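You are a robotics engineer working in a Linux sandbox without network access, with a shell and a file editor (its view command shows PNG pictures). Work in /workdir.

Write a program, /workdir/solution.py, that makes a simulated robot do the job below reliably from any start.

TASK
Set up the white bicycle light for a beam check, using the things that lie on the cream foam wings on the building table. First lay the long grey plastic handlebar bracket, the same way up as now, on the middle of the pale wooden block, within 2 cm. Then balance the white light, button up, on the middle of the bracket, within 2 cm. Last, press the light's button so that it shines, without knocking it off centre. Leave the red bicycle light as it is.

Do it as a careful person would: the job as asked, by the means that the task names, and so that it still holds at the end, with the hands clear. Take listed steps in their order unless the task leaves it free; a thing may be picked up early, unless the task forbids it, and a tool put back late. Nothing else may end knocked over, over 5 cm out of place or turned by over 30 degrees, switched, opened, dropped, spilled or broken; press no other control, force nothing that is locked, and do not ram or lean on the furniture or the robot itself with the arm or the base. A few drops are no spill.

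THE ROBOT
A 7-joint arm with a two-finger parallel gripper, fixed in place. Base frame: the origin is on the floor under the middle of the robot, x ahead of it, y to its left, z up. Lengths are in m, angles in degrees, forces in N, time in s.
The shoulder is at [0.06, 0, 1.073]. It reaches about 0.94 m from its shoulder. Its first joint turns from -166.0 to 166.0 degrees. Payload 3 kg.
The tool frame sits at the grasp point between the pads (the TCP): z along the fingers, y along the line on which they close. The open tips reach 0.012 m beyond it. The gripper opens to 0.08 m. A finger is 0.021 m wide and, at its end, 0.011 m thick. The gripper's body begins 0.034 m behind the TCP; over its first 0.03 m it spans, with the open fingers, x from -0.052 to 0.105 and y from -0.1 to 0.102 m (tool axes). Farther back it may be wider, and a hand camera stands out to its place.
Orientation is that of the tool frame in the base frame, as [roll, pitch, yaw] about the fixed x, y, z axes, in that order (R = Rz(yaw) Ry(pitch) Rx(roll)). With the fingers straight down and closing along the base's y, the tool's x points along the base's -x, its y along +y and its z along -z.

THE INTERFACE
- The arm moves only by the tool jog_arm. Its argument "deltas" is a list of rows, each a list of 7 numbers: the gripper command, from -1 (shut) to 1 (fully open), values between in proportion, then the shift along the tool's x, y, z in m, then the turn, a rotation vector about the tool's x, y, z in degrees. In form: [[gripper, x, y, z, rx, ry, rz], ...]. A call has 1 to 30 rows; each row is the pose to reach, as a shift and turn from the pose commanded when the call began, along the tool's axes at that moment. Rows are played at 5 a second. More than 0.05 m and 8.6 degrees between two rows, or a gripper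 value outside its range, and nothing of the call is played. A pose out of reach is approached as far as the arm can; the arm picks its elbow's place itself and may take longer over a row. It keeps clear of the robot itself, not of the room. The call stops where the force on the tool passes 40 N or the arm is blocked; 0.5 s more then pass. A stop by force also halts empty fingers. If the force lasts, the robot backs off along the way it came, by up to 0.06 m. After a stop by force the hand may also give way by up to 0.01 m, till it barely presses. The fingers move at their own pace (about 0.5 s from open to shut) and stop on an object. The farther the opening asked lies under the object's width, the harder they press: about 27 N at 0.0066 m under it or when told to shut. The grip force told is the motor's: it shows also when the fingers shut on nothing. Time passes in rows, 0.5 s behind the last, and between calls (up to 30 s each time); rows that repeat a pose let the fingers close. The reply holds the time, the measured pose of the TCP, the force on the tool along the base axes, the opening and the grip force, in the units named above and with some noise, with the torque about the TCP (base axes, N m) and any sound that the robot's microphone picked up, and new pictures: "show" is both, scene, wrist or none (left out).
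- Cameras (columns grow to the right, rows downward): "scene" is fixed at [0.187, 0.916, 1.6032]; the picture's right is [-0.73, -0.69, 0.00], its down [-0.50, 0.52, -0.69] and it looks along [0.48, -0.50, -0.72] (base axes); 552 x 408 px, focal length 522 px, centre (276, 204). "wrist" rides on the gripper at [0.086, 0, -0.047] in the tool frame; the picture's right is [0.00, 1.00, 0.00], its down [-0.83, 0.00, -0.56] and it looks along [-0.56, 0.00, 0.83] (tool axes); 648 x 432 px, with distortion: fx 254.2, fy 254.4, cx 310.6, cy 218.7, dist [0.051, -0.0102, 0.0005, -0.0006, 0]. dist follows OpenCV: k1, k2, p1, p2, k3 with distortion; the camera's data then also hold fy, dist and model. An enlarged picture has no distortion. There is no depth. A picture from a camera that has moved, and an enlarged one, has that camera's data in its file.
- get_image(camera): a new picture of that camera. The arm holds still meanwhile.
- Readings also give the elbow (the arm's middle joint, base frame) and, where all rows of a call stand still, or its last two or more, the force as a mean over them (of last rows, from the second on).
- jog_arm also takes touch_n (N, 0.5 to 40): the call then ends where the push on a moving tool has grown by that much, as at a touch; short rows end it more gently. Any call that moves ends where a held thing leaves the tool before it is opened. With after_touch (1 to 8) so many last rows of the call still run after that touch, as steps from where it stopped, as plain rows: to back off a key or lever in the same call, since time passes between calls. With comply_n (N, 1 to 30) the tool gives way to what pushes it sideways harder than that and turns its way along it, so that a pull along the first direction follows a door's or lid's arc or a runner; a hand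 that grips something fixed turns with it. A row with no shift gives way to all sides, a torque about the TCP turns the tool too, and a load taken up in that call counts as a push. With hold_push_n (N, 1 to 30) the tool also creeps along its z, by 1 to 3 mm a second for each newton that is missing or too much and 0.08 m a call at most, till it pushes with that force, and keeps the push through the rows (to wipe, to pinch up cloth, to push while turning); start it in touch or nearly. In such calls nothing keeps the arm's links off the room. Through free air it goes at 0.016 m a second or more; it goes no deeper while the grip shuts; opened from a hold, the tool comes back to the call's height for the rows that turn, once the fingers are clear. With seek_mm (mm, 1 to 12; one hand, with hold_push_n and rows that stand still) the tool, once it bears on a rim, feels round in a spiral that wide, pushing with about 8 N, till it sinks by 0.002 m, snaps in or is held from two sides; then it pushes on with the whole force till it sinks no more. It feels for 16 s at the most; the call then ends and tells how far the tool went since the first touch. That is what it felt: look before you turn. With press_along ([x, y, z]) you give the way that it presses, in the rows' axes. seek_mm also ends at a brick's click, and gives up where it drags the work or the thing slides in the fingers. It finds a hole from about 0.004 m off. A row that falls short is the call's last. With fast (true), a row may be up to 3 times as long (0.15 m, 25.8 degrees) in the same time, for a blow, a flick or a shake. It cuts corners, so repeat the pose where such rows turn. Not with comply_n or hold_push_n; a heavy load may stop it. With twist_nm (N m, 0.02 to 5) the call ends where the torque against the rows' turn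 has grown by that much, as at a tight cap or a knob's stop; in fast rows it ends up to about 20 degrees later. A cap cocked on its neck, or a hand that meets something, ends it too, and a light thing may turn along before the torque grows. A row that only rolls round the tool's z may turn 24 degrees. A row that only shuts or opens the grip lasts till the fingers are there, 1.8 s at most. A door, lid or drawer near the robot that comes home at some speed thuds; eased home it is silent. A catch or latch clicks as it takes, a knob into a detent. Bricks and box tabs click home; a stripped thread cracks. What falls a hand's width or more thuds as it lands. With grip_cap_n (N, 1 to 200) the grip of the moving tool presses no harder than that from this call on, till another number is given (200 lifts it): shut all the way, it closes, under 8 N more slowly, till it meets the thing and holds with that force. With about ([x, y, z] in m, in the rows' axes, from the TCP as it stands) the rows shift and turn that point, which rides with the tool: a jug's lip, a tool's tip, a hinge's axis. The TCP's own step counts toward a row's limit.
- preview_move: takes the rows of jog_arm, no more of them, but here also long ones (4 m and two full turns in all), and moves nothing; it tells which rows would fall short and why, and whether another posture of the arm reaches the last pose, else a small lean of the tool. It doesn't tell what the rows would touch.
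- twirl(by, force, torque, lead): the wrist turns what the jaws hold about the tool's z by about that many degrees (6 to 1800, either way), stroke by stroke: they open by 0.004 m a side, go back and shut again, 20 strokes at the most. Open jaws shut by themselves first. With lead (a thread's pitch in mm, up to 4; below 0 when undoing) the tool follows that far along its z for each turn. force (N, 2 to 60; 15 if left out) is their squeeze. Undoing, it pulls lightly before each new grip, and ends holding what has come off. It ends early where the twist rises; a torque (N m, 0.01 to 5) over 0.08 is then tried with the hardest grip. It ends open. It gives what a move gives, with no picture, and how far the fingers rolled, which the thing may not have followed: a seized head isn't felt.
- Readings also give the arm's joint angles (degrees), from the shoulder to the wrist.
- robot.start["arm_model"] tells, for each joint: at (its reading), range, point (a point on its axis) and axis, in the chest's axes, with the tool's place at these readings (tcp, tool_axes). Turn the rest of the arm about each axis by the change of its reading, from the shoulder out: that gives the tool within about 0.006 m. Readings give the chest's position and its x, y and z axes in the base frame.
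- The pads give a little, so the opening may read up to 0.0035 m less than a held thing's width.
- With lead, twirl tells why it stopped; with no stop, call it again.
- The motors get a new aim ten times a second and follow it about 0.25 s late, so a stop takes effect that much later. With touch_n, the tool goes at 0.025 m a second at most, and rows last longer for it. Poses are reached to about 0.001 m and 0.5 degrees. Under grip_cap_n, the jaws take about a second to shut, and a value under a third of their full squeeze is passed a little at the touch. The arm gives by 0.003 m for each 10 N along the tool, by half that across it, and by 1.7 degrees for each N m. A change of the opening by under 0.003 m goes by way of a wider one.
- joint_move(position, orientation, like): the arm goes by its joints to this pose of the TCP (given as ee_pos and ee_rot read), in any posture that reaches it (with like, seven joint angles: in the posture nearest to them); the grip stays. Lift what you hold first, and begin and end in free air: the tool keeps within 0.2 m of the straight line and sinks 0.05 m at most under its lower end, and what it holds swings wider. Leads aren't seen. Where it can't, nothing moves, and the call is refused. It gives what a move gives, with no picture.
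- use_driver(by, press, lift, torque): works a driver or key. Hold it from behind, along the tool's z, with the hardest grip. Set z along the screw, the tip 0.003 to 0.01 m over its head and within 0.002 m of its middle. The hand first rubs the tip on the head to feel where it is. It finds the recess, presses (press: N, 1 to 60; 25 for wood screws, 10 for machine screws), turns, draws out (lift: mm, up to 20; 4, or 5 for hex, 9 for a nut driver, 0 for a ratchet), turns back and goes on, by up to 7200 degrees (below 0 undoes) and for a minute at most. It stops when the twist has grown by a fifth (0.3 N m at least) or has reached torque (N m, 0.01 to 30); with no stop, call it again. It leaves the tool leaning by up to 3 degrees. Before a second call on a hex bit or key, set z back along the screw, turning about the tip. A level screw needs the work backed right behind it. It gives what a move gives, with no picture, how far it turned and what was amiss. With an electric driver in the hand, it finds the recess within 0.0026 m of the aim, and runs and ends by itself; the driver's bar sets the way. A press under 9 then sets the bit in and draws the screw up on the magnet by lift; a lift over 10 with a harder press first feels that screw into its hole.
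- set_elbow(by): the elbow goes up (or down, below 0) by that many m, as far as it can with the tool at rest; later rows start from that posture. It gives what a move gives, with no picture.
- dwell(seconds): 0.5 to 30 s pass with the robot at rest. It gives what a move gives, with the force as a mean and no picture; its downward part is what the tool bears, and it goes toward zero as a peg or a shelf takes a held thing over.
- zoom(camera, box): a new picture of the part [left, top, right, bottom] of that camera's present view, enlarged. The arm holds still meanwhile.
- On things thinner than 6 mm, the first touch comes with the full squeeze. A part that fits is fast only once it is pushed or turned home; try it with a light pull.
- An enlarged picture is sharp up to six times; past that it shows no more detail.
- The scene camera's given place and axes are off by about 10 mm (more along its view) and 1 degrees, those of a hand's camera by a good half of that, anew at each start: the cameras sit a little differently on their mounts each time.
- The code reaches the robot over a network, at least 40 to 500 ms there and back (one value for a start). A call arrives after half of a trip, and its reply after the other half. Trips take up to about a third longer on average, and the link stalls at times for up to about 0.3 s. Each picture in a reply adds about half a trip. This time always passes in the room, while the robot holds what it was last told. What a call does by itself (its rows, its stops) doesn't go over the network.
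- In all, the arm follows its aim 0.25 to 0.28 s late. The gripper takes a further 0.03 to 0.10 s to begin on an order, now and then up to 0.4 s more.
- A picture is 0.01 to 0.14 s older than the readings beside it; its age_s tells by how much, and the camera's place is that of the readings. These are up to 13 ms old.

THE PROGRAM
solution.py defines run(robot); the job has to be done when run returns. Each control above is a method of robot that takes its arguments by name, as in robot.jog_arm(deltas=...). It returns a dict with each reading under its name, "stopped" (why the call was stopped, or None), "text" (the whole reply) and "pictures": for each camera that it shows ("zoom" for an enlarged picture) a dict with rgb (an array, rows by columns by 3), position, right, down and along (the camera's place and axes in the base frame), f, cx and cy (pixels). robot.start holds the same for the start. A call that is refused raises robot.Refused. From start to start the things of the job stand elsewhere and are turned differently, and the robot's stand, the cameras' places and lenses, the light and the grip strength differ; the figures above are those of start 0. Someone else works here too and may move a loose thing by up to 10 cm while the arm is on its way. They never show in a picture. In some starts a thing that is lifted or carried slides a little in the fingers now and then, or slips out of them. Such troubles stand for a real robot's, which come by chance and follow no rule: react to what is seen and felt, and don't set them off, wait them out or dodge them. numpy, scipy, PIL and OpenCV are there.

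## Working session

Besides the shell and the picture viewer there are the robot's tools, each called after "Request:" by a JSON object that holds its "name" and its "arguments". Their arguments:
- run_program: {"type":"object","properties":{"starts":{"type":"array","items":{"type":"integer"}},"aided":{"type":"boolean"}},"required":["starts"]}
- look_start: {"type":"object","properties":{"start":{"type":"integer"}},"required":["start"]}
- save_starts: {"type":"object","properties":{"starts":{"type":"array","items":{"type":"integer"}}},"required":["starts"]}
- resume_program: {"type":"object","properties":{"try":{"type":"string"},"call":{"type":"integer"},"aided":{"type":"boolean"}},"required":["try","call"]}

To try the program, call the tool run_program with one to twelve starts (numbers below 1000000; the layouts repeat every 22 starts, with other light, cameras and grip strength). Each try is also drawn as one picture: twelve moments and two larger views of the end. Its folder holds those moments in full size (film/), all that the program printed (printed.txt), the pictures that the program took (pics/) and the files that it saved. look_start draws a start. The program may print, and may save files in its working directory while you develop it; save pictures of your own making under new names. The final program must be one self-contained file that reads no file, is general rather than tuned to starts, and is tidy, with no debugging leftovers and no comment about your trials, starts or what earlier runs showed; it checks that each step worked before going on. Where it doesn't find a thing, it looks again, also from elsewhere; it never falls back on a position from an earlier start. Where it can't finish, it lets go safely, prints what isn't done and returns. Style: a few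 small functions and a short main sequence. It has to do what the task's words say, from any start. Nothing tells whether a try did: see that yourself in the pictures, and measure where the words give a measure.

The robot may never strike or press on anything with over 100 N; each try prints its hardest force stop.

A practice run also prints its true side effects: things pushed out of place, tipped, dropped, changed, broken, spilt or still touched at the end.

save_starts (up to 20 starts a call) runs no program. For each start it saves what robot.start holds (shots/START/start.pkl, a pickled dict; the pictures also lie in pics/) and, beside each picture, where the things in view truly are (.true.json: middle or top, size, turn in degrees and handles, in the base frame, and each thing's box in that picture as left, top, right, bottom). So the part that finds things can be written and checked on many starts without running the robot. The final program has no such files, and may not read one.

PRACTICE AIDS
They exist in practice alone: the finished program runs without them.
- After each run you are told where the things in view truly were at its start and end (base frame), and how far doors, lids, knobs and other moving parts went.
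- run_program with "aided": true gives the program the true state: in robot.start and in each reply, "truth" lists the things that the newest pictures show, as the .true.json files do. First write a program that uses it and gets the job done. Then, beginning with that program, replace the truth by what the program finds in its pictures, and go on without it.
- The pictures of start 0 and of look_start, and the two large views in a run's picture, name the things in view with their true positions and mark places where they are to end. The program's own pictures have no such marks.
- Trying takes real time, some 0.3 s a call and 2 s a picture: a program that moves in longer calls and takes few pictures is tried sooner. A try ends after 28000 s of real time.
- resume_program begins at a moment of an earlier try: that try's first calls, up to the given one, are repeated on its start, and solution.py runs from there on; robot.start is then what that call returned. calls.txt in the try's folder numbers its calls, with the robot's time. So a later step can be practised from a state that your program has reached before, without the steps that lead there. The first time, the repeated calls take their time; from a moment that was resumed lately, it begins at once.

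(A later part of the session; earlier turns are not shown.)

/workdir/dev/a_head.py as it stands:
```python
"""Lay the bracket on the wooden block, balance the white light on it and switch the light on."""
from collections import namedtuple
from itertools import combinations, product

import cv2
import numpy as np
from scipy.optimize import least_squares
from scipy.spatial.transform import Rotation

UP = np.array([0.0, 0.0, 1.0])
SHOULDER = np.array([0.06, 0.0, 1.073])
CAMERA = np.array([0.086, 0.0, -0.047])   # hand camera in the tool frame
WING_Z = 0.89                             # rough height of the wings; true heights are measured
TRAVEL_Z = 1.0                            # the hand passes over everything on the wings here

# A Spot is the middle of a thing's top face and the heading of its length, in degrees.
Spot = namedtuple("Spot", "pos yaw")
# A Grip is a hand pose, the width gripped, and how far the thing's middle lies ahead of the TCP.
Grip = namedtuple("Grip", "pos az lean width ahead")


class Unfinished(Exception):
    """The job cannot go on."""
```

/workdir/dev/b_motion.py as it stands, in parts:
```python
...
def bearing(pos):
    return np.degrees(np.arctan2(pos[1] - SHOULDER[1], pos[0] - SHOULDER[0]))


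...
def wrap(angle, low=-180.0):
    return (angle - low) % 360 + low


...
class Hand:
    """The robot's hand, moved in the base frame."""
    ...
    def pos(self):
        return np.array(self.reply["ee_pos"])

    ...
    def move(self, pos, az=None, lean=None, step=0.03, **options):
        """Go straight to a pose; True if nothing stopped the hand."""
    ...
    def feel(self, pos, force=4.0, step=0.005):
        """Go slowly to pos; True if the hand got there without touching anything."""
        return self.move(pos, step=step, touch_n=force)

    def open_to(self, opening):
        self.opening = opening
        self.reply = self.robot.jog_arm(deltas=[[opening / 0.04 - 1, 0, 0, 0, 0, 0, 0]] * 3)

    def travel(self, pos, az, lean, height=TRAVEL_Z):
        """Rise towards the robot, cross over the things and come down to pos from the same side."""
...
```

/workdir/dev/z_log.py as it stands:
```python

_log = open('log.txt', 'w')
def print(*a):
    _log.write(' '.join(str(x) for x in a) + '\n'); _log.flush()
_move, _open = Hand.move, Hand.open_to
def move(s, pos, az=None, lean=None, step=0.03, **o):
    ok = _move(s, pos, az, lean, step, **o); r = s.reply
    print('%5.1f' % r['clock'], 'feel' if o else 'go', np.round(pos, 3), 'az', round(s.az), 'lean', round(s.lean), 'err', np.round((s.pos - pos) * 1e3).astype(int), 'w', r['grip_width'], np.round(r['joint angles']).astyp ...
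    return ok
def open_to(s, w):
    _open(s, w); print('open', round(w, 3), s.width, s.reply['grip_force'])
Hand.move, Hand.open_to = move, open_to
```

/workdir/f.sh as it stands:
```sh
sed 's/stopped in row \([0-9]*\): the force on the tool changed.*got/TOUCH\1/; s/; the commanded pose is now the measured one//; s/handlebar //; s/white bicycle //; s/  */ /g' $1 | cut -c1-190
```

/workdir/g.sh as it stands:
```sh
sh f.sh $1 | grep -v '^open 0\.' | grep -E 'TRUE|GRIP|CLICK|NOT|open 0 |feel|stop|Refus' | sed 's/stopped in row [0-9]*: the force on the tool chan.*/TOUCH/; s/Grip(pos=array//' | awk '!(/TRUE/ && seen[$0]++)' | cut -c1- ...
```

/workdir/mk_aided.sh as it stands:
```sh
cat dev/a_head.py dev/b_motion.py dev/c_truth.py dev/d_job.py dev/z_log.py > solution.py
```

Request:
{"name": "run_program", "arguments": {"starts": [17,7,19,16,10,6], "aided": true}}

```text
start 17: the program ran to its end; ended at 140 s after 119 calls; force stops 0; side effects: none; picture: runs/013_start17/film.png
truly, at the start (base frame, m): handlebar bracket middle [0.434, 0.739, 0.9], turned -90.0 degrees; spruce block middle [0.782, 0.514, 0.897], turned -179.0 degrees; white bicycle light middle [0.467, 0.377, 0.903], turned 47.0 degrees; white light button middle [0.469, 0.38, 0.912], slid to -0.0 (shut 0.0, open 0.001); blue battery pack middle [0.293, 0.379, 0.915], turned -96.0 degrees; rubber strap middle [0.507, 0.414, 0.896], turned to 0.2 degrees (shut -85.0, open 85.0); foam wing middle [0.289, 0.482, 0.884], turned -90.0 degrees; balance lead middle [0.202, 0.374, 0.911], turned to -0.1 degrees (shut -80.0, open 80.0); white battery pack middle [0.344, 0.54, 0.904], turned -88.0 degrees; red battery lead middle [0.214, 0.395, 0.9], turned to -0.5 degrees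 (shut -70.0, open 70.0); black battery lead middle [0.179, 0.416, 0.902], turned to 0.0 degrees (shut -80.0, open 80.0); red battery lead middle [0.149, 0.414, 0.925], turned to -0.0 degrees (shut -80.0, open 80.0); red battery lead middle [0.169, 0.438, 0.894], turned to 0.0 degrees (shut -80.0, open 80.0); balance lead middle [0.227, 0.535, 0.9], turned to -0.9 degrees (shut -80.0, open 80.0); black battery lead middle [0.133, 0.407, 0.913], turned to -0.0 degrees (shut -80.0, open 80.0); black battery lead middle [0.172, 0.489, 0.903], turned to 0.0 degrees (shut -80.0, open 80.0)
truly, at the end (base frame, m): handlebar bracket middle [0.778, 0.518, 0.917], turned -147.0 degrees; spruce block middle [0.782, 0.514, 0.897], turned -179.0 degrees; white bicycle light middle [0.777, 0.517, 0.935], turned 32.0 degrees; white light button middle [0.779, 0.519, 0.945], slid to -0.0 (shut 0.0, open 0.001); rubber strap middle [0.825, 0.542, 0.928], turned to 6.0 degrees (shut -85.0, open 85.0); rubber strap middle [0.727, 0.681, 0.896], turned to 0.2 degrees (shut -85.0, open 85.0); red light button middle [0.675, 0.701, 0.91], slid to -0.0 (shut 0.0, open 0.001); red bicycle light middle [0.672, 0.7, 0.9], turned 0.0 degrees; foam wing middle [0.289, 0.482, 0.884], turned -90.0 degrees; white battery pack middle [0.344, 0.54, 0.904], turned -88.0 degrees; blue battery pack middle [0.293, 0.379, 0.915], turned -96.0 degrees; fibreboard building board middle [0.372, 0.605, 0.874], turned -90.0 degrees; blue battery pack middle [0.303, 0.657, 0.914], turned -94.0 degrees; foam wing middle [0.285, 0.738, 0.883], turned -90.0 degrees
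truly, parts that move: white light button slides from 0 (shut) to 1 (open) mm: -0 at the start, -0 to 0.7 on the way, -0 at the end; rubber strap turns from -85 (shut) to 85 (open) degrees: 0.2 at the start, 0.2 to 36.4 on the way, 36.4 at the end; balance lead turns from -80 (shut) to 80 (open) degrees: -0.1 at the start, -0.2 to -0.1 on the way, -0.2 at the end; red battery lead turns from -70 (shut) to 70 (open) degrees: -0.5 at the start, -0.6 to -0.5 on the way, -0.6 at the end; black battery lead turns from -80 (shut) to 80 (open) degrees: 0 at the start, 0 to 0 on the way, 0 at the end; red battery lead turns from -80 (shut) to 80 (open) degrees: -0 at the start, -0 to -0 on the way, -0 at the end; red battery lead turns from -80 (shut) to 80 (open) degrees: 0 at the start, 0 to 0 on the way, 0 at the end; balance lead turns from -80 (shut) to 80 (open) degrees: -0.9 at the start, -1.1 to -0.9 on the way, -1.1 at the end

start 7: the program crashed; ended at 133 s after 95 calls; force stops 0; side effects: front light is still touched; picture: runs/013_start7/film.png
truly, at the start (base frame, m): handlebar bracket middle [0.493, 0.682, 0.9], turned -90.0 degrees; spruce block middle [0.807, 0.468, 0.897], turned 93.0 degrees; white bicycle light middle [0.522, 0.329, 0.903], turned 164.0 degrees; white light button middle [0.519, 0.331, 0.912], slid to -0.0 (shut 0.0, open 0.001); blue battery pack middle [0.393, 0.329, 0.915], turned -96.0 degrees; balance lead middle [0.302, 0.324, 0.911], turned to -0.1 degrees (shut -80.0, open 80.0); black battery lead middle [0.317, 0.331, 0.898], turned to -0.3 degrees (shut -70.0, open 70.0); rubber strap middle [0.471, 0.348, 0.896], turned to 0.2 degrees (shut -85.0, open 85.0); red battery lead middle [0.314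, 0.345, 0.9], turned to -0.5 degrees (shut -70.0, open 70.0); black battery lead middle [0.279, 0.366, 0.902], turned to 0.0 degrees (shut -80.0, open 80.0)
truly, at the end (base frame, m): spruce block middle [0.807, 0.468, 0.897], turned 93.0 degrees; white bicycle light middle [0.611, 0.382, 1.004], turned -161.0 degrees; white light button middle [0.608, 0.381, 1.013], slid to -0.0 (shut 0.0, open 0.001); rubber strap middle [0.575, 0.372, 0.971], turned to 61.6 degrees (shut -85.0, open 85.0); foam wing middle [0.389, 0.432, 0.884], turned -90.0 degrees; white battery pack middle [0.444, 0.489, 0.904], turned -88.0 degrees; blue battery pack middle [0.393, 0.329, 0.915], turned -96.0 degrees; black battery lead middle [0.363, 0.479, 0.892], turned to -0.5 degrees (shut -70.0, open 70.0); fibreboard building board middle [0.473, 0.555, 0.874], turned -90.0 degrees; blue battery pack middle [0.402, 0.595, 0.914], turned -105.0 degrees; black battery lead middle [0.317, 0.331, 0.898], turned to -0.4 degrees (shut -70.0, open 70.0); red battery lead middle [0.314, 0.345, 0.9], turned to -0.6 degrees (shut -70.0, open 70.0); balance lead middle [0.327, 0.485, 0.9], turned to -1.1 degrees (shut -80.0, open 80.0); balance lead middle [0.302, 0.324, 0.911], turned to -0.2 degrees (shut -80.0, open 80.0); red bicycle light middle [0.772, 0.65, 0.9], turned 0.0 degrees; black battery lead middle [0.308, 0.475, 0.89], turned to 0.0 degrees (shut -80.0, open 80.0)
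truly, parts that move: white light button slides from 0 (shut) to 1 (open) mm: -0 at the start, -0 to -0 on the way, -0 at the end; balance lead turns from -80 (shut) to 80 (open) degrees: -0.1 at the start, -1 to -0 on the way, -0.1 at the end; black battery lead turns from -70 (shut) to 70 (open) degrees: -0.3 at the start, -0.4 to -0.3 on the way, -0.4 at the end; rubber strap turns from -85 (shut) to 85 (open) degrees: 0.2 at the start, 0.1 to 61.6 on the way, 61.6 at the end; red battery lead turns from -70 (shut) to 70 (open) degrees: -0.5 at the start, -0.6 to -0.2 on the way, -0.6 at the end; black battery lead turns from -80 (shut) to 80 (open) degrees: 0 at the start, 0 to 0 on the way, 0 at the end; balance lead turns from -80 (shut) to 80 (open) degrees: -0.1 at the start, -0.2 to -0.1 on the way, -0.2 at the end; red battery lead turns from -70 (shut) to 70 (open) degrees: -0.5 at the start, -0.6 to -0.5 on the way, -0.6 at the end
Traceback (most recent call last):
  File "solution.py", line 372, in run
    stack(hand, LIGHT, BRACKET, known)
    ~~~~~^^^^^^^^^^^^^^^^^^^^^^^^^^^^^
  File "solution.py", line 341, in stack
    elif put(hand, thing, grip, base, base_spot):
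         ~~~^^^^^^^^^^^^^^^^^^^^^^^^^^^^^^^^^^^^
  File "solution.py", line 298, in put
    if not hand.travel(pos + UP * thing.hang, az, lean, pos[2] + thing.hang) and hand.width < 0.01:
           ~~~~~~~~~~~^^^^^^^^^^^^^^^^^^^^^^^^^^^^^^^^^^^^^^^^^^^^^^^^^^^^^^
  File "solution.py", line 143, in travel
    self.reply = self.robot.joint_move(position=over.tolist(), like=like.tolist(),
                 ~~~~~~~~~~~~~~~~~~~~~^^^^^^^^^^^^^^^^^^^^^^^^^^^^^^^^^^^^^^^^^^^^
Refused: it found no way there; nothing moved

start 19: the program crashed; ended at 133 s after 111 calls; force stops 0; side effects: front light is still touched; picture: runs/013_start19/film.png
truly, at the start (base frame, m): handlebar bracket middle [0.766, -0.566, 0.897], turned 180.0 degrees; spruce block middle [0.427, -0.789, 0.899], turned -103.0 degrees; white bicycle light middle [0.467, -0.454, 0.896], turned -139.0 degrees; white light button middle [0.466, -0.456, 0.906], slid to -0.0 (shut 0.0, open 0.001); rubber strap middle [0.424, -0.487, 0.893], turned to 0.2 degrees (shut -85.0, open 85.0); blue battery pack middle [0.329, -0.293, 0.915], turned 174.0 degrees; foam wing middle [0.432, -0.289, 0.884], turned 180.0 degrees; white battery pack middle [0.489, -0.344, 0.904], turned -178.0 degrees; black battery lead middle [0.479, -0.263, 0.892], turned to -0.4 degrees (shut -70.0, open 70.0); red battery lead middle [0.484, -0.259, 0.893], turned to -0.6 degrees (shut -70.0, open 70.0); red battery lead middle [0.345, -0.214, 0.9], turned to -0.5 degrees (shut -70.0, open 70.0); black battery lead middle [0.331, -0.217, 0.898], turned to -0.3 degrees (shut -70.0, open 70.0); balance lead middle [0.324, -0.202, 0.911], turned to -0.1 degrees (shut -80.0, open 80.0); balance lead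 middle [0.485, -0.227, 0.9], turned to -0.9 degrees (shut -80.0, open 80.0); black battery lead middle [0.366, -0.179, 0.902], turned to 0.0 degrees (shut -80.0, open 80.0); black battery lead middle [0.475, -0.209, 0.89], turned to 0.0 degrees (shut -80.0, open 80.0)
truly, at the end (base frame, m): handlebar bracket middle [0.43, -0.791, 0.919], turned 110.0 degrees; spruce block middle [0.427, -0.789, 0.899], turned -103.0 degrees; white bicycle light middle [0.467, -0.454, 1.007], turned -139.0 degrees; white light button middle [0.466, -0.456, 1.017], slid to -0.0 (shut 0.0, open 0.001); rubber strap middle [0.433, -0.477, 0.978], turned to 55.0 degrees (shut -85.0, open 85.0); white battery pack middle [0.489, -0.344, 0.904], turned -178.0 degrees; foam wing middle [0.432, -0.289, 0.884], turned 180.0 degrees; fibreboard building board middle [0.555, -0.373, 0.874], turned 180.0 degrees; black battery lead middle [0.479, -0.263, 0.892], turned to -0.5 degrees (shut -70.0, open 70.0); blue battery pack middle [0.607, -0.304, 0.914], turned 176.0 degrees; red battery lead middle [0.484, -0.259, 0.893], turned to -0.7 degrees (shut -70.0, open 70.0); blue battery pack middle [0.329, -0.293, 0.915], turned 174.0 degrees; balance lead middle [0.485, -0.227, 0.9], turned to -1.1 degrees (shut -80.0, open 80.0); foam wing middle [0.688, -0.285, 0.883], turned 180.0 degrees; black battery lead middle [0.475, -0.209, 0.89], turned to 0.0 degrees (shut -80.0, open 80.0); red battery lead middle [0.493, -0.198, 0.89], turned to 0.0 degrees (shut -80.0, open 80.0)
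truly, parts that move: white light button slides from 0 (shut) to 1 (open) mm: -0 at the start, -0 to -0 on the way, -0 at the end; rubber strap turns from -85 (shut) to 85 (open) degrees: 0.2 at the start, 0.2 to 55 on the way, 55 at the end; black battery lead turns from -70 (shut) to 70 (open) degrees: -0.4 at the start, -0.5 to -0.4 on the way, -0.5 at the end; red battery lead turns from -70 (shut) to 70 (open) degrees: -0.6 at the start, -0.7 to -0.6 on the way, -0.7 at the end; red battery lead turns from -70 (shut) to 70 (open) degrees: -0.5 at the start, -0.6 to -0.5 on the way, -0.6 at the end; black battery lead turns from -70 (shut) to 70 (open) degrees: -0.3 at the start, -0.3 to -0.3 on the way, -0.3 at the end; balance lead turns from -80 (shut) to 80 (open) degrees: -0.1 at the start, -0.1 to -0.1 on the way, -0.1 at the end; balance lead turns from -80 (shut) to 80 (open) degrees: -0.9 at the start, -1 to -0.9 on the way, -1 at the end
Traceback (most recent call last):
  File "solution.py", line 372, in run
    stack(hand, LIGHT, BRACKET, known)
    ~~~~~^^^^^^^^^^^^^^^^^^^^^^^^^^^^^
  File "solution.py", line 341, in stack
    elif put(hand, thing, grip, base, base_spot):
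         ~~~^^^^^^^^^^^^^^^^^^^^^^^^^^^^^^^^^^^^
  File "solution.py", line 298, in put
    if not hand.travel(pos + UP * thing.hang, az, lean, pos[2] + thing.hang) and hand.width < 0.01:
           ~~~~~~~~~~~^^^^^^^^^^^^^^^^^^^^^^^^^^^^^^^^^^^^^^^^^^^^^^^^^^^^^^
  File "solution.py", line 143, in travel
    self.reply = self.robot.joint_move(position=over.tolist(), like=like.tolist(),
                 ~~~~~~~~~~~~~~~~~~~~~^^^^^^^^^^^^^^^^^^^^^^^^^^^^^^^^^^^^^^^^^^^^
Refused: it found no way there; nothing moved

start 16: the program ran to its end; ended at 183 s after 135 calls; force stops 0; side effects: none; picture: runs/013_start16/film.png
truly, at the start (base frame, m): handlebar bracket middle [0.61, 0.663, 0.902], turned -90.0 degrees; spruce block middle [0.602, 0.46, 0.897], turned 161.0 degrees; white bicycle light middle [0.39, 0.417, 0.898], turned -157.0 degrees; white light button middle [0.387, 0.416, 0.908], slid to -0.0 (shut 0.0, open 0.001); blue battery pack middle [0.293, 0.329, 0.915], turned -96.0 degrees; rubber strap middle [0.339, 0.399, 0.893], turned to 0.2 degrees (shut -85.0, open 85.0); foam wing middle [0.289, 0.432, 0.884], turned -90.0 degrees; white battery pack middle [0.344, 0.49, 0.904], turned -88.0 degrees; black battery lead middle [0.263, 0.479, 0.892], turned to -0.4 degrees (shut -70.0, open 70.0); red battery lead middle [0.214, 0.345, 0.9], turned to -0.5 degrees (shut -70.0, open 70.0); black battery lead middle [0.217, 0.331, 0.898], turned to -0.3 degrees (shut -70.0, open 70.0); balance lead middle [0.202, 0.324, 0.911], turned to -0.1 degrees (shut -80.0, open 80.0); balance lead middle [0.227, 0.485, 0.9], turned to -0.9 degrees (shut -80.0, open 80.0); black battery lead middle [0.179, 0.366, 0.902], turned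 to 0.0 degrees (shut -80.0, open 80.0); black battery lead middle [0.208, 0.475, 0.89], turned to 0.0 degrees (shut -80.0, open 80.0); red battery lead middle [0.149, 0.364, 0.925], turned to -0.0 degrees (shut -80.0, open 80.0)
truly, at the end (base frame, m): handlebar bracket middle [0.606, 0.456, 0.917], turned -129.0 degrees; spruce block middle [0.602, 0.461, 0.897], turned 161.0 degrees; white bicycle light middle [0.603, 0.456, 0.935], turned 52.0 degrees; white light button middle [0.605, 0.459, 0.945], slid to -0.0 (shut 0.0, open 0.001); rubber strap middle [0.64, 0.496, 0.928], turned to 5.6 degrees (shut -85.0, open 85.0); foam wing middle [0.289, 0.432, 0.884], turned -90.0 degrees; white battery pack middle [0.344, 0.49, 0.904], turned -88.0 degrees; blue battery pack middle [0.293, 0.329, 0.915], turned -96.0 degrees; black battery lead middle [0.263, 0.479, 0.892], turned to -0.5 degrees (shut -70.0, open 70.0); fibreboard building board middle [0.373, 0.555, 0.874], turned -90.0 degrees; blue battery pack middle [0.303, 0.607, 0.914], turned -94.0 degrees; balance lead middle [0.227, 0.485, 0.9], turned to -1.3 degrees (shut -80.0, open 80.0); red battery lead middle [0.214, 0.345, 0.9], turned to -0.6 degrees (shut -70.0, open 70.0); black battery lead middle [0.217, 0.331, 0.898], turned to -0.5 degrees (shut -70.0, open 70.0); red light button middle [0.677, 0.652, 0.91], slid to -0.0 (shut 0.0, open 0.001); red bicycle light middle [0.674, 0.652, 0.9], turned 0.0 degrees
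truly, parts that move: white light button slides from 0 (shut) to 1 (open) mm: -0 at the start, -0 to 0.9 on the way, -0 at the end; rubber strap turns from -85 (shut) to 85 (open) degrees: 0.2 at the start, 0.2 to 41.6 on the way, 5.6 at the end; black battery lead turns from -70 (shut) to 70 (open) degrees: -0.4 at the start, -0.5 to -0.4 on the way, -0.5 at the end; red battery lead turns from -70 (shut) to 70 (open) degrees: -0.5 at the start, -0.6 to -0.5 on the way, -0.6 at the end; black battery lead turns from -70 (shut) to 70 (open) degrees: -0.3 at the start, -0.5 to -0.3 on the way, -0.5 at the end; balance lead turns from -80 (shut) to 80 (open) degrees: -0.1 at the start, -0.3 to -0.1 on the way, -0.3 at the end; balance lead turns from -80 (shut) to 80 (open) degrees: -0.9 at the start, -1.3 to -0.9 on the way, -1.3 at the end; black battery lead turns from -80 (shut) to 80 (open) degrees: 0 at the start, 0 to 0 on the way, 0 at the end

start 10: the program ran to its end; ended at 129 s after 97 calls; force stops 1, the hardest at 54 N; side effects: front light tipped; front light on the floor; chair is still touched; front light was dropped, not set down; picture: runs/013_start10/film.png
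truly, at the start (base frame, m): handlebar bracket middle [0.611, 0.694, 0.903], turned -90.0 degrees; spruce block middle [0.556, 0.476, 0.899], turned -167.0 degrees; white bicycle light middle [0.392, 0.383, 0.902], turned 144.0 degrees; white light button middle [0.389, 0.385, 0.912], slid to -0.0 (shut 0.0, open 0.001); blue battery pack middle [0.293, 0.379, 0.915], turned -96.0 degrees; rubber strap middle [0.35, 0.418, 0.895], turned to 0.2 degrees (shut -85.0, open 85.0); foam wing middle [0.289, 0.482, 0.884], turned -90.0 degrees; balance lead middle [0.202, 0.374, 0.911], turned to -0.1 degrees (shut -80.0, open 80.0); red battery lead middle [0.214, 0.395, 0.9], turned to -0.5 degrees (shut -70.0, open 70.0); black battery lead middle [0.179, 0.416, 0.902], turned to 0.0 degrees (shut -80.0, open 80.0); red battery lead middle [0.149, 0.414, 0.925], turned to -0.0 degrees (shut -80.0, open 80.0); white battery pack middle [0.344, 0.539, 0.904], turned -88.0 degrees; red battery lead middle [0.169, 0.438, 0.894], turned to 0.0 degrees (shut -80.0, open 80.0); black battery lead middle [0.133, 0.407, 0.913], turned to -0.0 degrees (shut -80.0, open 80.0); black battery lead middle [0.263, 0.529, 0.892], turned to -0.4 degrees (shut -70.0, open 70.0); red battery lead middle [0.259, 0.534, 0.893], turned to -0.6 degrees (shut -70.0, open 70.0)
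truly, at the end (base frame, m): handlebar bracket middle [0.561, 0.48, 0.918], turned -141.0 degrees; spruce block middle [0.556, 0.476, 0.899], turned -167.0 degrees; white bicycle light middle [0.653, -0.029, 0.011], turned -115.0 degrees
truly, parts that move: white light button slides from 0 (shut) to 1 (open) mm: -0 at the start, -0 to -0 on the way, -0 at the end; rubber strap turns from -85 (shut) to 85 (open) degrees: 0.2 at the start, 0.2 to 0.5 on the way, 0.2 at the end; balance lead turns from -80 (shut) to 80 (open) degrees: -0.1 at the start, -1 to -0.1 on the way, -0.1 at the end; red battery lead turns from -70 (shut) to 70 (open) degrees: -0.5 at the start, -0.6 to -0.5 on the way, -0.6 at the end; black battery lead turns from -80 (shut) to 80 (open) degrees: 0 at the start, 0 to 0 on the way, 0 at the end; red battery lead turns from -80 (shut) to 80 (open) degrees: -0 at the start, -0 to -0 on the way, -0 at the end; red battery lead turns from -80 (shut) to 80 (open) degrees: 0 at the start, 0 to 0 on the way, 0 at the end; black battery lead turns from -80 (shut) to 80 (open) degrees: -0 at the start, -0 to -0 on the way, -0 at the end

start 6: the program ran to its end; ended at 53 s after 40 calls; force stops 0; side effects: none; picture: runs/013_start6/film.png
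truly, at the start (base frame, m): handlebar bracket middle [0.574, 0.675, 0.901], turned -90.0 degrees; spruce block middle [0.693, 0.437, 0.898], turned -158.0 degrees; white bicycle light middle [0.473, 0.515, 0.893], turned -14.0 degrees; white light button middle [0.476, 0.514, 0.903], slid to -0.0 (shut 0.0, open 0.001); white battery pack middle [0.344, 0.489, 0.904], turned -88.0 degrees; balance lead middle [0.227, 0.485, 0.9], turned to -0.9 degrees (shut -80.0, open 80.0); red battery lead middle [0.259, 0.484, 0.893], turned to -0.6 degrees (shut -70.0, open 70.0); black battery lead middle [0.263, 0.479, 0.892], turned to -0.4 degrees (shut -70.0, open 70.0); blue battery pack middle [0.303, 0.607, 0.914], turned -94.0 degrees; black battery lead middle [0.208, 0.475, 0.89], turned to 0.0 degrees (shut -80.0, open 80.0); red battery lead middle [0.198, 0.493, 0.89], turned to 0.0 degrees (shut -80.0, open 80.0); balance lead middle [0.15, 0.482, 0.914], turned to -0.0 degrees (shut -80.0, open 80.0); black battery lead middle [0.172, 0.439, 0.903], turned to 0.0 degrees (shut -80.0, open 80.0); blue battery pack middle [0.293, 0.329, 0.915], turned -96.0 degrees; foam wing middle [0.289, 0.432, 0.884], turned -90.0 degrees; red battery lead middle [0.164, 0.435, 0.897], turned to 0.0 degrees (shut -80.0, open 80.0)
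truly, at the end (base frame, m): handlebar bracket middle [0.628, 0.725, 0.899], turned -81.0 degrees; spruce block middle [0.693, 0.437, 0.898], turned -158.0 degrees; white bicycle light middle [0.473, 0.515, 0.893], turned -14.0 degrees; red light button middle [0.675, 0.65, 0.91], slid to -0.0 (shut 0.0, open 0.001); red bicycle light middle [0.672, 0.65, 0.9], turned 0.0 degrees; rubber strap middle [0.525, 0.497, 0.889], turned to 0.2 degrees (shut -85.0, open 85.0); foam wing middle [0.285, 0.688, 0.883], turned -90.0 degrees; rubber strap middle [0.727, 0.631, 0.896], turned to 0.2 degrees (shut -85.0, open 85.0); blue battery pack middle [0.303, 0.607, 0.914], turned -94.0 degrees; white battery pack middle [0.344, 0.489, 0.904], turned -88.0 degrees; fibreboard building board middle [0.373, 0.555, 0.874], turned -90.0 degrees; terminal block middle [0.448, 0.865, 1.069], turned -22.0 degrees; blue battery pack middle [0.321, 0.772, 0.906], turned -86.0 degrees; red battery lead middle [0.227, 0.613, 0.899], turned to -0.2 degrees (shut -70.0, open 70.0); foam wing middle [0.289, 0.432, 0.884], turned -90.0 degrees; black battery lead middle [0.225, 0.608, 0.899], turned to -0.2 degrees (shut -70.0, open 70.0)
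truly, parts that move: white light button slides from 0 (shut) to 1 (open) mm: -0 at the start, -0 to -0 on the way, -0 at the end; balance lead turns from -80 (shut) to 80 (open) degrees: -0.9 at the start, -0.9 to -0.9 on the way, -0.9 at the end; red battery lead turns from -70 (shut) to 70 (open) degrees: -0.6 at the start, -0.6 to -0.6 on the way, -0.6 at the end; black battery lead turns from -70 (shut) to 70 (open) degrees: -0.4 at the start, -0.4 to -0.4 on the way, -0.4 at the end; black battery lead turns from -80 (shut) to 80 (open) degrees: 0 at the start, 0 to 0 on the way, 0 at the end; red battery lead turns from -80 (shut) to 80 (open) degrees: 0 at the start, 0 to 0 on the way, 0 at the end; balance lead turns from -80 (shut) to 80 (open) degrees: -0 at the start, -0 to -0 on the way, -0 at the end; black battery lead turns from -80 (shut) to 80 (open) degrees: 0 at the start, 0 to 0 on the way, 0 at the end
```

```bash
cd /workdir && for s in 7 19; do echo == $s; sh f.sh runs/013_start$s/log.txt | grep -v TRUE | tail -7 | cut -c1-150; done; echo == 10; sh f.sh runs/013_start10/log.txt | tail -22| cut -c1-170; echo == 6;  sh f.sh runs/013_start6/log.txt | tail -14| cut -c1-150; for s in 16 17; do echo == $s; sh g.sh runs/013_start$s/log.txt; done
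```

```text
== 7
open 0.048 0.0481 0.1
117.7 go [0.503 0.344 1. ] az 35 lean 34 err [0 0 0] w 0.0481 [ 33 2 144 -162] 
124.5 go [0.611 0.382 0.96 ] az -161 lean 25 err [ 0 -1 0] w 0.0481 [33 0 63 13] 
126.8 feel [0.611 0.382 0.938] az -161 lean 25 err [0 0 0] w 0.0481 [33 0 64 13] 
129.1 feel [0.611 0.382 0.91 ] az -161 lean 25 err [1 0 0] w 0.0481 [33 0 65 12] 
open 0 0.0292 38.6
132.5 go [0.612 0.382 1.014] az -161 lean 25 err [-1 0 -1] w 0.0292 [32 1 57 14] 
== 19
open 0.048 0.0478 0.1
116.9 go [ 0.414 -0.353 1. ] az -48 lean 34 err [0 1 1] w 0.0478 [ -63 20 156 -183] 
125.1 go [ 0.467 -0.454 0.956] az 41 lean 25 err [-1 -1 -1] w 0.0478 [-52 -2 110 66] 
127.0 feel [ 0.467 -0.454 0.934] az 41 lean 25 err [0 0 0] w 0.0478 [-52 -2 111 65] 
129.2 feel [ 0.467 -0.454 0.906] az 41 lean 25 err [1 0 1] w 0.0478 [-52 -1 112 63] 
open 0 0.0288 44.9
132.4 go [ 0.468 -0.454 1.016] az 41 lean 25 err [0 0 2] w 0.0288 [-51 -4 108 70] 
== 10
GRIP Grip(pos=array([0.392 , 0.383 , 0.91012581]), az=144.0, lean=10, width=0.03, ahead=0) liked 0
open 0.048 0.0484 0.1
 86.7 go [0.302 0.326 1. ] az 49 lean 34 err [-1 0 -1] w 0.0484 [ 48 4 172 -167] 
 94.8 go [0.392 0.383 0.96 ] az 144 lean 10 err [0 0 1] w 0.0484 [ 37 9 133 73] 
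 TRUE light [0.392, 0.383, 0.902] 144.0 3
 97.1 feel [0.392 0.383 0.938] az 144 lean 10 err [ 0 -1 -1] w 0.0484 [ 37 9 134 73] 
 99.3 feel [0.392 0.383 0.91 ] az 144 lean 10 err [0 1 2] w 0.0484 [ 38 10 135 72] 
open 0 0.0295 21.1
102.8 go [0.392 0.384 1.014] az 144 lean 10 err [-1 -1 0] w 0.0001 [ 37 10 130 75] 
112.0 go [0.518 0.438 1.007] az 44 lean 34 err [1 0 0] w 0.0001 [ 37 6 130 -176] 
 TRUE bracket [0.561, 0.48, 0.918] -141.0 3
113.7 go [0.502 0.381 1.007] az 44 lean 34 err [0 0 0] w 0.0001 [ 30 12 140 -189] 
115.4 go [0.46 0.424 1.007] az 44 lean 34 err [ 0 -1 -1] w 0.0001 [ 35 10 140 -168] 
118.7 go [0.358 0.344 0.988] az 49 lean 34 err [ 1 -1 0] w 0.0001 [ 50 -4 164 -174] 
 TRUE light [0.653, -0.029, 0.011] -115.0 180
120.3 go [0.359 0.343 1. ] az 49 lean 34 err [0 0 0] w 0.0001 [ 50 -3 164 -173] 
124.8 go [ 0.593 -0.026 0.097] az -2 lean 34 err [ -1 0 741] w 0.0001 [ -3 3 147 -189] stopped in row 7: the force on the tool passed its limit at 
 TRUE light [0.653, -0.029, 0.011] -115.0 180
126.8 go [ 0.539 -0.053 0.838] az -2 lean 34 err [2 1 2] w 0.0001 [ -15 7 156 -184] 
128.5 go [0.542 0.007 0.838] az -2 lean 34 err [-2 -4 0] w 0.0001 [ -3 6 156 -185] 
GRIP None liked 0
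NOT DONE the light is out of reach
== 6
GRIP Grip(pos=array([0.574 , 0.668 , 0.90727464]), az=-97.0, lean=-15, width=0.028, ahead=-0.007) liked 0
open 0.046 0.046 0.0
 33.5 go [0.476 0.595 1. ] az 53 lean 34 err [0 0 0] w 0.046 [ 55 0 110 -175] 
 39.2 go [0.544 0.628 0.957] az -97 lean -15 err [0 0 0] w 0.046 [ 51 0 72 -37] 
 TRUE bracket [0.628, 0.725, 0.899] -81.0 3
 41.0 go [0.517 0.595 1. ] az -97 lean -15 err [1 0 0] w 0.046 [ 50 1 85 -38] 
 46.4 go [0.538 0.627 0.99 ] az 53 lean 34 err [0 0 0] w 0.046 [ 52 0 94 -179] 
 TRUE bracket [0.628, 0.725, 0.899] -81.0 3
 49.0 go [0.578 0.661 0.988] az 52 lean 34 err [ 1 -1 -1] w 0.046 [ 51 1 77 -179] 
 TRUE bracket [0.628, 0.725, 0.899] -81.0 3
 50.9 go [0.571 0.601 0.987] az 52 lean 34 err [-1 1 1] w 0.046 [ 48 2 94 -183] 
 52.5 go [0.524 0.638 0.987] az 52 lean 34 err [0 0 0] w 0.046 [ 55 -1 94 -176] 
GRIP None liked 0
NOT DONE the bracket is out of reach
== 16
 TRUE spruce block [0.602, 0.46, 0.897] 161.0 3
 TRUE bracket [0.61, 0.663, 0.902] -90.0 3
 TRUE light [0.39, 0.417, 0.898] -157.0 3
GRIP ([0.61 , 0.656 , 0.90880722]), az=70.0, lean=20, width=0.028, ahead=0.007) liked 0
 37.2 feel [0.61 0.656 0.937] az 70 lean 20 err [-1 0 0] w 0.046 [ 44 9 48 -202] 
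 39.2 feel [0.61 0.656 0.909] az 70 lean 20 err [1 0 8] w 0.046 [ 44 9 47 -202] TOUCH
GRIP ([0.61 , 0.6875 , 0.90950833]), az=70.0, lean=30, width=0.036, ahead=-0.0245) liked 0
 58.6 feel [0.61 0.688 0.938] az 70 lean 30 err [-2 0 0] w 0.0541 [ 40 20 50 -200] 
 60.9 feel [0.61 0.688 0.91 ] az 70 lean 30 err [1 0 1] w 0.0541 [ 40 20 49 -201] 
open 0 0.0339 38.9
 72.2 feel [0.622 0.474 0.917] az 35 lean 30 err [ 0 1 10] w 0.0339 [ 38 2 106 -164] TOUCH
 TRUE bracket [0.606, 0.455, 0.917] -129.0 3
GRIP ([0.39 , 0.417 , 0.9045]), az=-157.0, lean=0, width=0.03, ahead=0) liked 0
118.1 feel [0.39 0.417 0.932] az -157 lean 0 err [0 0 0] w 0.0479 [ 50 1 130 29] 
120.4 feel [0.39 0.417 0.904] az -157 lean 0 err [-1 0 0] w 0.0479 [ 50 2 131 29] 
open 0 0.0295 39.0
135.7 feel [0.606 0.455 0.935] az 51 lean 0 err [-1 0 7] w 0.0295 [ 37 4 86 -190] TOUCH
 TRUE bracket [0.606, 0.456, 0.917] -129.0 3
 TRUE light [0.604, 0.456, 0.935] 52.0 2
open 0 0.0001 30.9
168.1 feel [0.606 0.458 0.952] az -128 lean 0 err [0 0 5] w 0.0001 [ 39 1 84 -12] TOUCH
CLICK True
 TRUE light [0.603, 0.456, 0.935] 52.0 2
== 17
 TRUE spruce block [0.782, 0.514, 0.897] -179.0 3
 TRUE bracket [0.434, 0.739, 0.9] -90.0 3
 TRUE light [0.467, 0.377, 0.903] 47.0 3
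GRIP ([0.434 , 0.732 , 0.90750833]), az=83.0, lean=30, width=0.028, ahead=0.007) liked 28
 34.6 feel [0.434 0.732 0.936] az 83 lean 30 err [-2 0 0] w 0.0461 [ 42 26 79 -197] 
 36.8 feel [0.434 0.732 0.908] az 83 lean 30 err [0 0 1] w 0.0461 [ 42 26 78 -197] 
open 0 0.0273 27.1
 45.7 feel [0.776 0.51 0.917] az 30 lean 30 err [ 1 0 24] w 0.0 [ 34 3 52 -170] TOUCH
 TRUE bracket [0.778, 0.518, 0.917] -147.0 3
GRIP ([0.467 , 0.377 , 0.91300833]), az=47.0, lean=30, width=0.03, ahead=0) liked 28
 86.3 feel [0.467 0.377 0.941] az 47 lean 30 err [1 0 0] w 0.0482 [ 40 7 144 -206] 
 88.5 feel [0.467 0.377 0.913] az 47 lean 30 err [1 1 0] w 0.0482 [ 30 15 144 -196] 
open 0 0.0291 26.8
101.2 feel [0.778 0.518 0.939] az 33 lean 30 err [0 0 7] w 0.0291 [ 35 3 49 -174] TOUCH
 TRUE light [0.777, 0.517, 0.935] 32.0 3
open 0 0.0 19.3
129.1 feel [0.781 0.52 0.956] az 32 lean 30 err [0 0 5] w 0.0 [ 35 3 46 -173] TOUCH
CLICK True
```

View /workdir/runs/013_start10/film.png

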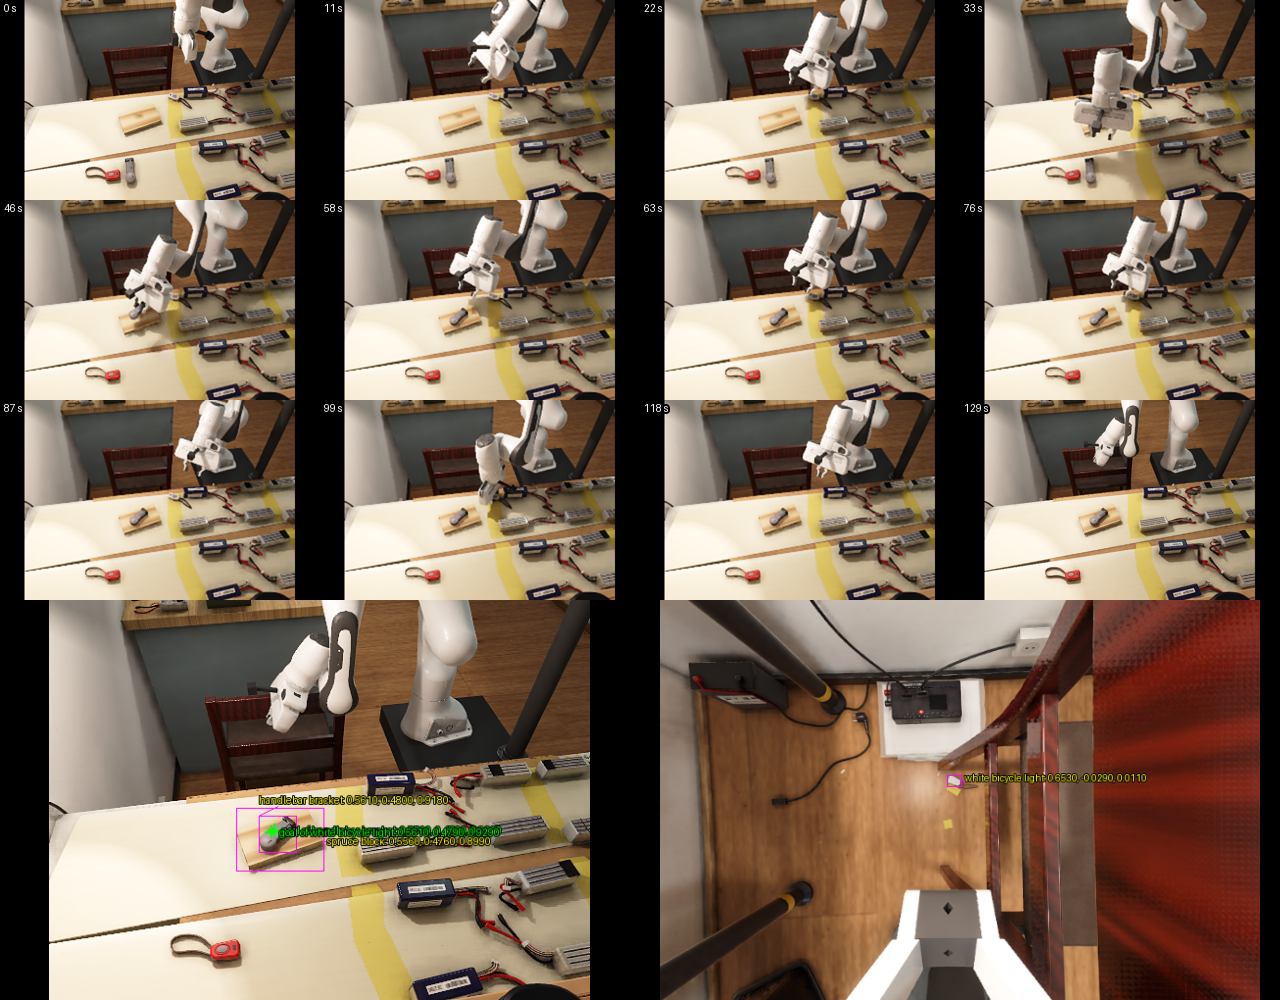

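```bash
cd /workdir && awk '$2>98 && $2<113' runs/013_start10/calls.txt; cat > dev/e6.py <<'E'
def tr(robot, name='white bicycle light'):
    out = {}
    for cam in ('scene', 'wrist'):
        for t in robot.get_image(camera=cam)['truth']: out[t['name']] = t
        if name in out: return out[name]
def run(robot):
    hand = Hand(robot)
    t = tr(robot)
    if not t:
        return
    home = np.array([0.52, 0.5, 0.0])
    for h in (0.02, 0.04, 0.04, 0.06, 0.06, 0.075, 0.075, 0.075, 0.11, 0.11, 0.11):
        c = np.array(t['centre']); az = t['yaw']
        if 15 < wrap(az - bearing(c)) < 88: az += 180
        hand.open_to(0.05)
        hand.travel(c + UP * 0.05, az, 0)
        hand.feel(c + UP * 0.007); hand.open_to(0)
        hand.move(c + UP * (0.007 + h))
        hand.move(np.array([home[0], home[1], hand.pos[2]]))
        w = hand.width
        hand.open_to(0.034)
        hand.open_to(0.05)
        t = tr(robot)
        print('RES', h, w, t and (np.round(np.array(t['centre']) - home, 3), round(wrap(t['yaw'] - az)), t['tilt']))
        if not t or t['centre'][2] < 0.87: return
E
cat dev/a_head.py dev/b_motion.py dev/z_log.py dev/e6.py > solution.py
```

```text
76 99.3 s jog_arm
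77 100.8 s jog_arm
78 102.8 s jog_arm
79 103.7 s joint_move
80 110.7 s joint_move
81 112.0 s jog_arm
82 112.1 s get_image
```

Request:
{"name": "run_program", "arguments": {"starts": [0], "aided": true}}

```text
start 0: the program ran to its end; ended at 163 s after 119 calls; force stops 0; side effects: front light tipped; front light was dropped, not set down; picture: runs/014_start0/film.png
truly, at the start (base frame, m): handlebar bracket middle [0.54, 0.775, 0.896], turned -90.0 degrees; spruce block middle [0.689, 0.386, 0.901], turned 4.0 degrees; white bicycle light middle [0.496, 0.501, 0.894], turned -121.0 degrees; white light button middle [0.495, 0.499, 0.904], slid to -0.0 (shut 0.0, open 0.001); blue battery pack middle [0.293, 0.329, 0.915], turned -96.0 degrees; foam wing middle [0.289, 0.432, 0.884], turned -90.0 degrees; balance lead middle [0.202, 0.324, 0.911], turned to -0.1 degrees (shut -80.0, open 80.0); red battery lead middle [0.214, 0.345, 0.9], turned to -0.5 degrees (shut -70.0, open 70.0); black battery lead middle [0.217, 0.331, 0.898], turned to -0.3 degrees (shut -70.0, open 70.0); white battery pack middle [0.344, 0.49, 0.904], turned -88.0 degrees; red battery lead middle [0.149, 0.364, 0.925], turned to -0.0 degrees (shut -80.0, open 80.0); black battery lead middle [0.179, 0.366, 0.902], turned to 0.0 degrees (shut -80.0, open 80.0); black battery lead middle [0.263, 0.479, 0.892], turned to -0.4 degrees (shut -70.0, open 70.0); red battery lead middle [0.259, 0.484, 0.893], turned to -0.6 degrees (shut -70.0, open 70.0); balance lead middle [0.227, 0.485, 0.9], turned to -0.9 degrees (shut -80.0, open 80.0); red battery lead middle [0.169, 0.388, 0.894], turned to 0.0 degrees (shut -80.0, open 80.0)
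truly, at the end (base frame, m): handlebar bracket middle [0.539, 0.781, 0.896], turned -90.0 degrees; spruce block middle [0.689, 0.386, 0.901], turned 4.0 degrees; white bicycle light middle [0.539, 0.521, 0.896], turned -148.0 degrees; rubber strap middle [0.495, 0.489, 0.896], turned to -13.0 degrees (shut -85.0, open 85.0); white battery pack middle [0.344, 0.49, 0.904], turned -88.0 degrees; foam wing middle [0.289, 0.432, 0.884], turned -90.0 degrees; red light button middle [0.675, 0.658, 0.91], slid to -0.0 (shut 0.0, open 0.001); red bicycle light middle [0.672, 0.658, 0.9], turned 0.0 degrees; fibreboard building board middle [0.372, 0.555, 0.874], turned -90.0 degrees; blue battery pack middle [0.303, 0.61, 0.914], turned -93.0 degrees; rubber strap middle [0.727, 0.638, 0.896], turned to 0.2 degrees (shut -85.0, open 85.0); foam wing middle [0.284, 0.692, 0.883], turned -90.0 degrees; black battery lead middle [0.263, 0.479, 0.892], turned to -0.5 degrees (shut -70.0, open 70.0); blue battery pack middle [0.293, 0.329, 0.915], turned -96.0 degrees; balance lead middle [0.227, 0.485, 0.897], turned to -3.5 degrees (shut -80.0, open 80.0); black battery lead middle [0.208, 0.475, 0.89], turned to 0.1 degrees (shut -80.0, open 80.0)
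truly, parts that move: white light button slides from 0 (shut) to 1 (open) mm: -0 at the start, -0 to 1.3 on the way, -0 at the end; balance lead turns from -80 (shut) to 80 (open) degrees: -0.1 at the start, -0.1 to -0.1 on the way, -0.1 at the end; red battery lead turns from -70 (shut) to 70 (open) degrees: -0.5 at the start, -0.5 to -0.5 on the way, -0.5 at the end; black battery lead turns from -70 (shut) to 70 (open) degrees: -0.3 at the start, -0.3 to -0.3 on the way, -0.3 at the end; red battery lead turns from -80 (shut) to 80 (open) degrees: -0 at the start, -0 to -0 on the way, -0 at the end; black battery lead turns from -80 (shut) to 80 (open) degrees: 0 at the start, 0 to 0 on the way, 0 at the end; black battery lead turns from -70 (shut) to 70 (open) degrees: -0.4 at the start, -0.5 to -0.4 on the way, -0.5 at the end; red battery lead turns from -70 (shut) to 70 (open) degrees: -0.6 at the start, -0.6 to -0.6 on the way, -0.6 at the end
```

```bash
cd /workdir && grep -E "RES" runs/014_start0/log.txt; sh mk_aided.sh
```

```text
RES 0.02 0.0291 (array([-0.001,  0.005,  0.894]), 3, 3)
RES 0.04 0.0292 (array([0.   , 0.012, 0.894]), 3, 3)
RES 0.04 0.0294 (array([-0.002,  0.015,  0.894]), 2, 3)
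RES 0.06 0.0288 (array([0.016, 0.051, 0.892]), 4, 4)
RES 0.06 0.0292 (array([-0.019,  0.062,  0.897]), -42, 108)
RES 0.075 0.0175 (array([-0.001, -0.01 ,  0.903]), 2, 93)
RES 0.075 0.0173 (array([-0.014,  0.02 ,  0.896]), -12, 177)
RES 0.075 0.029 (array([0.021, 0.013, 0.896]), 5, 177)
RES 0.11 0.0291 (array([0.022, 0.018, 0.896]), 3, 177)
RES 0.11 0.0294 (array([0.014, 0.014, 0.896]), 1, 177)
RES 0.11 0.029 (array([0.019, 0.021, 0.896]), 4, 177)
```

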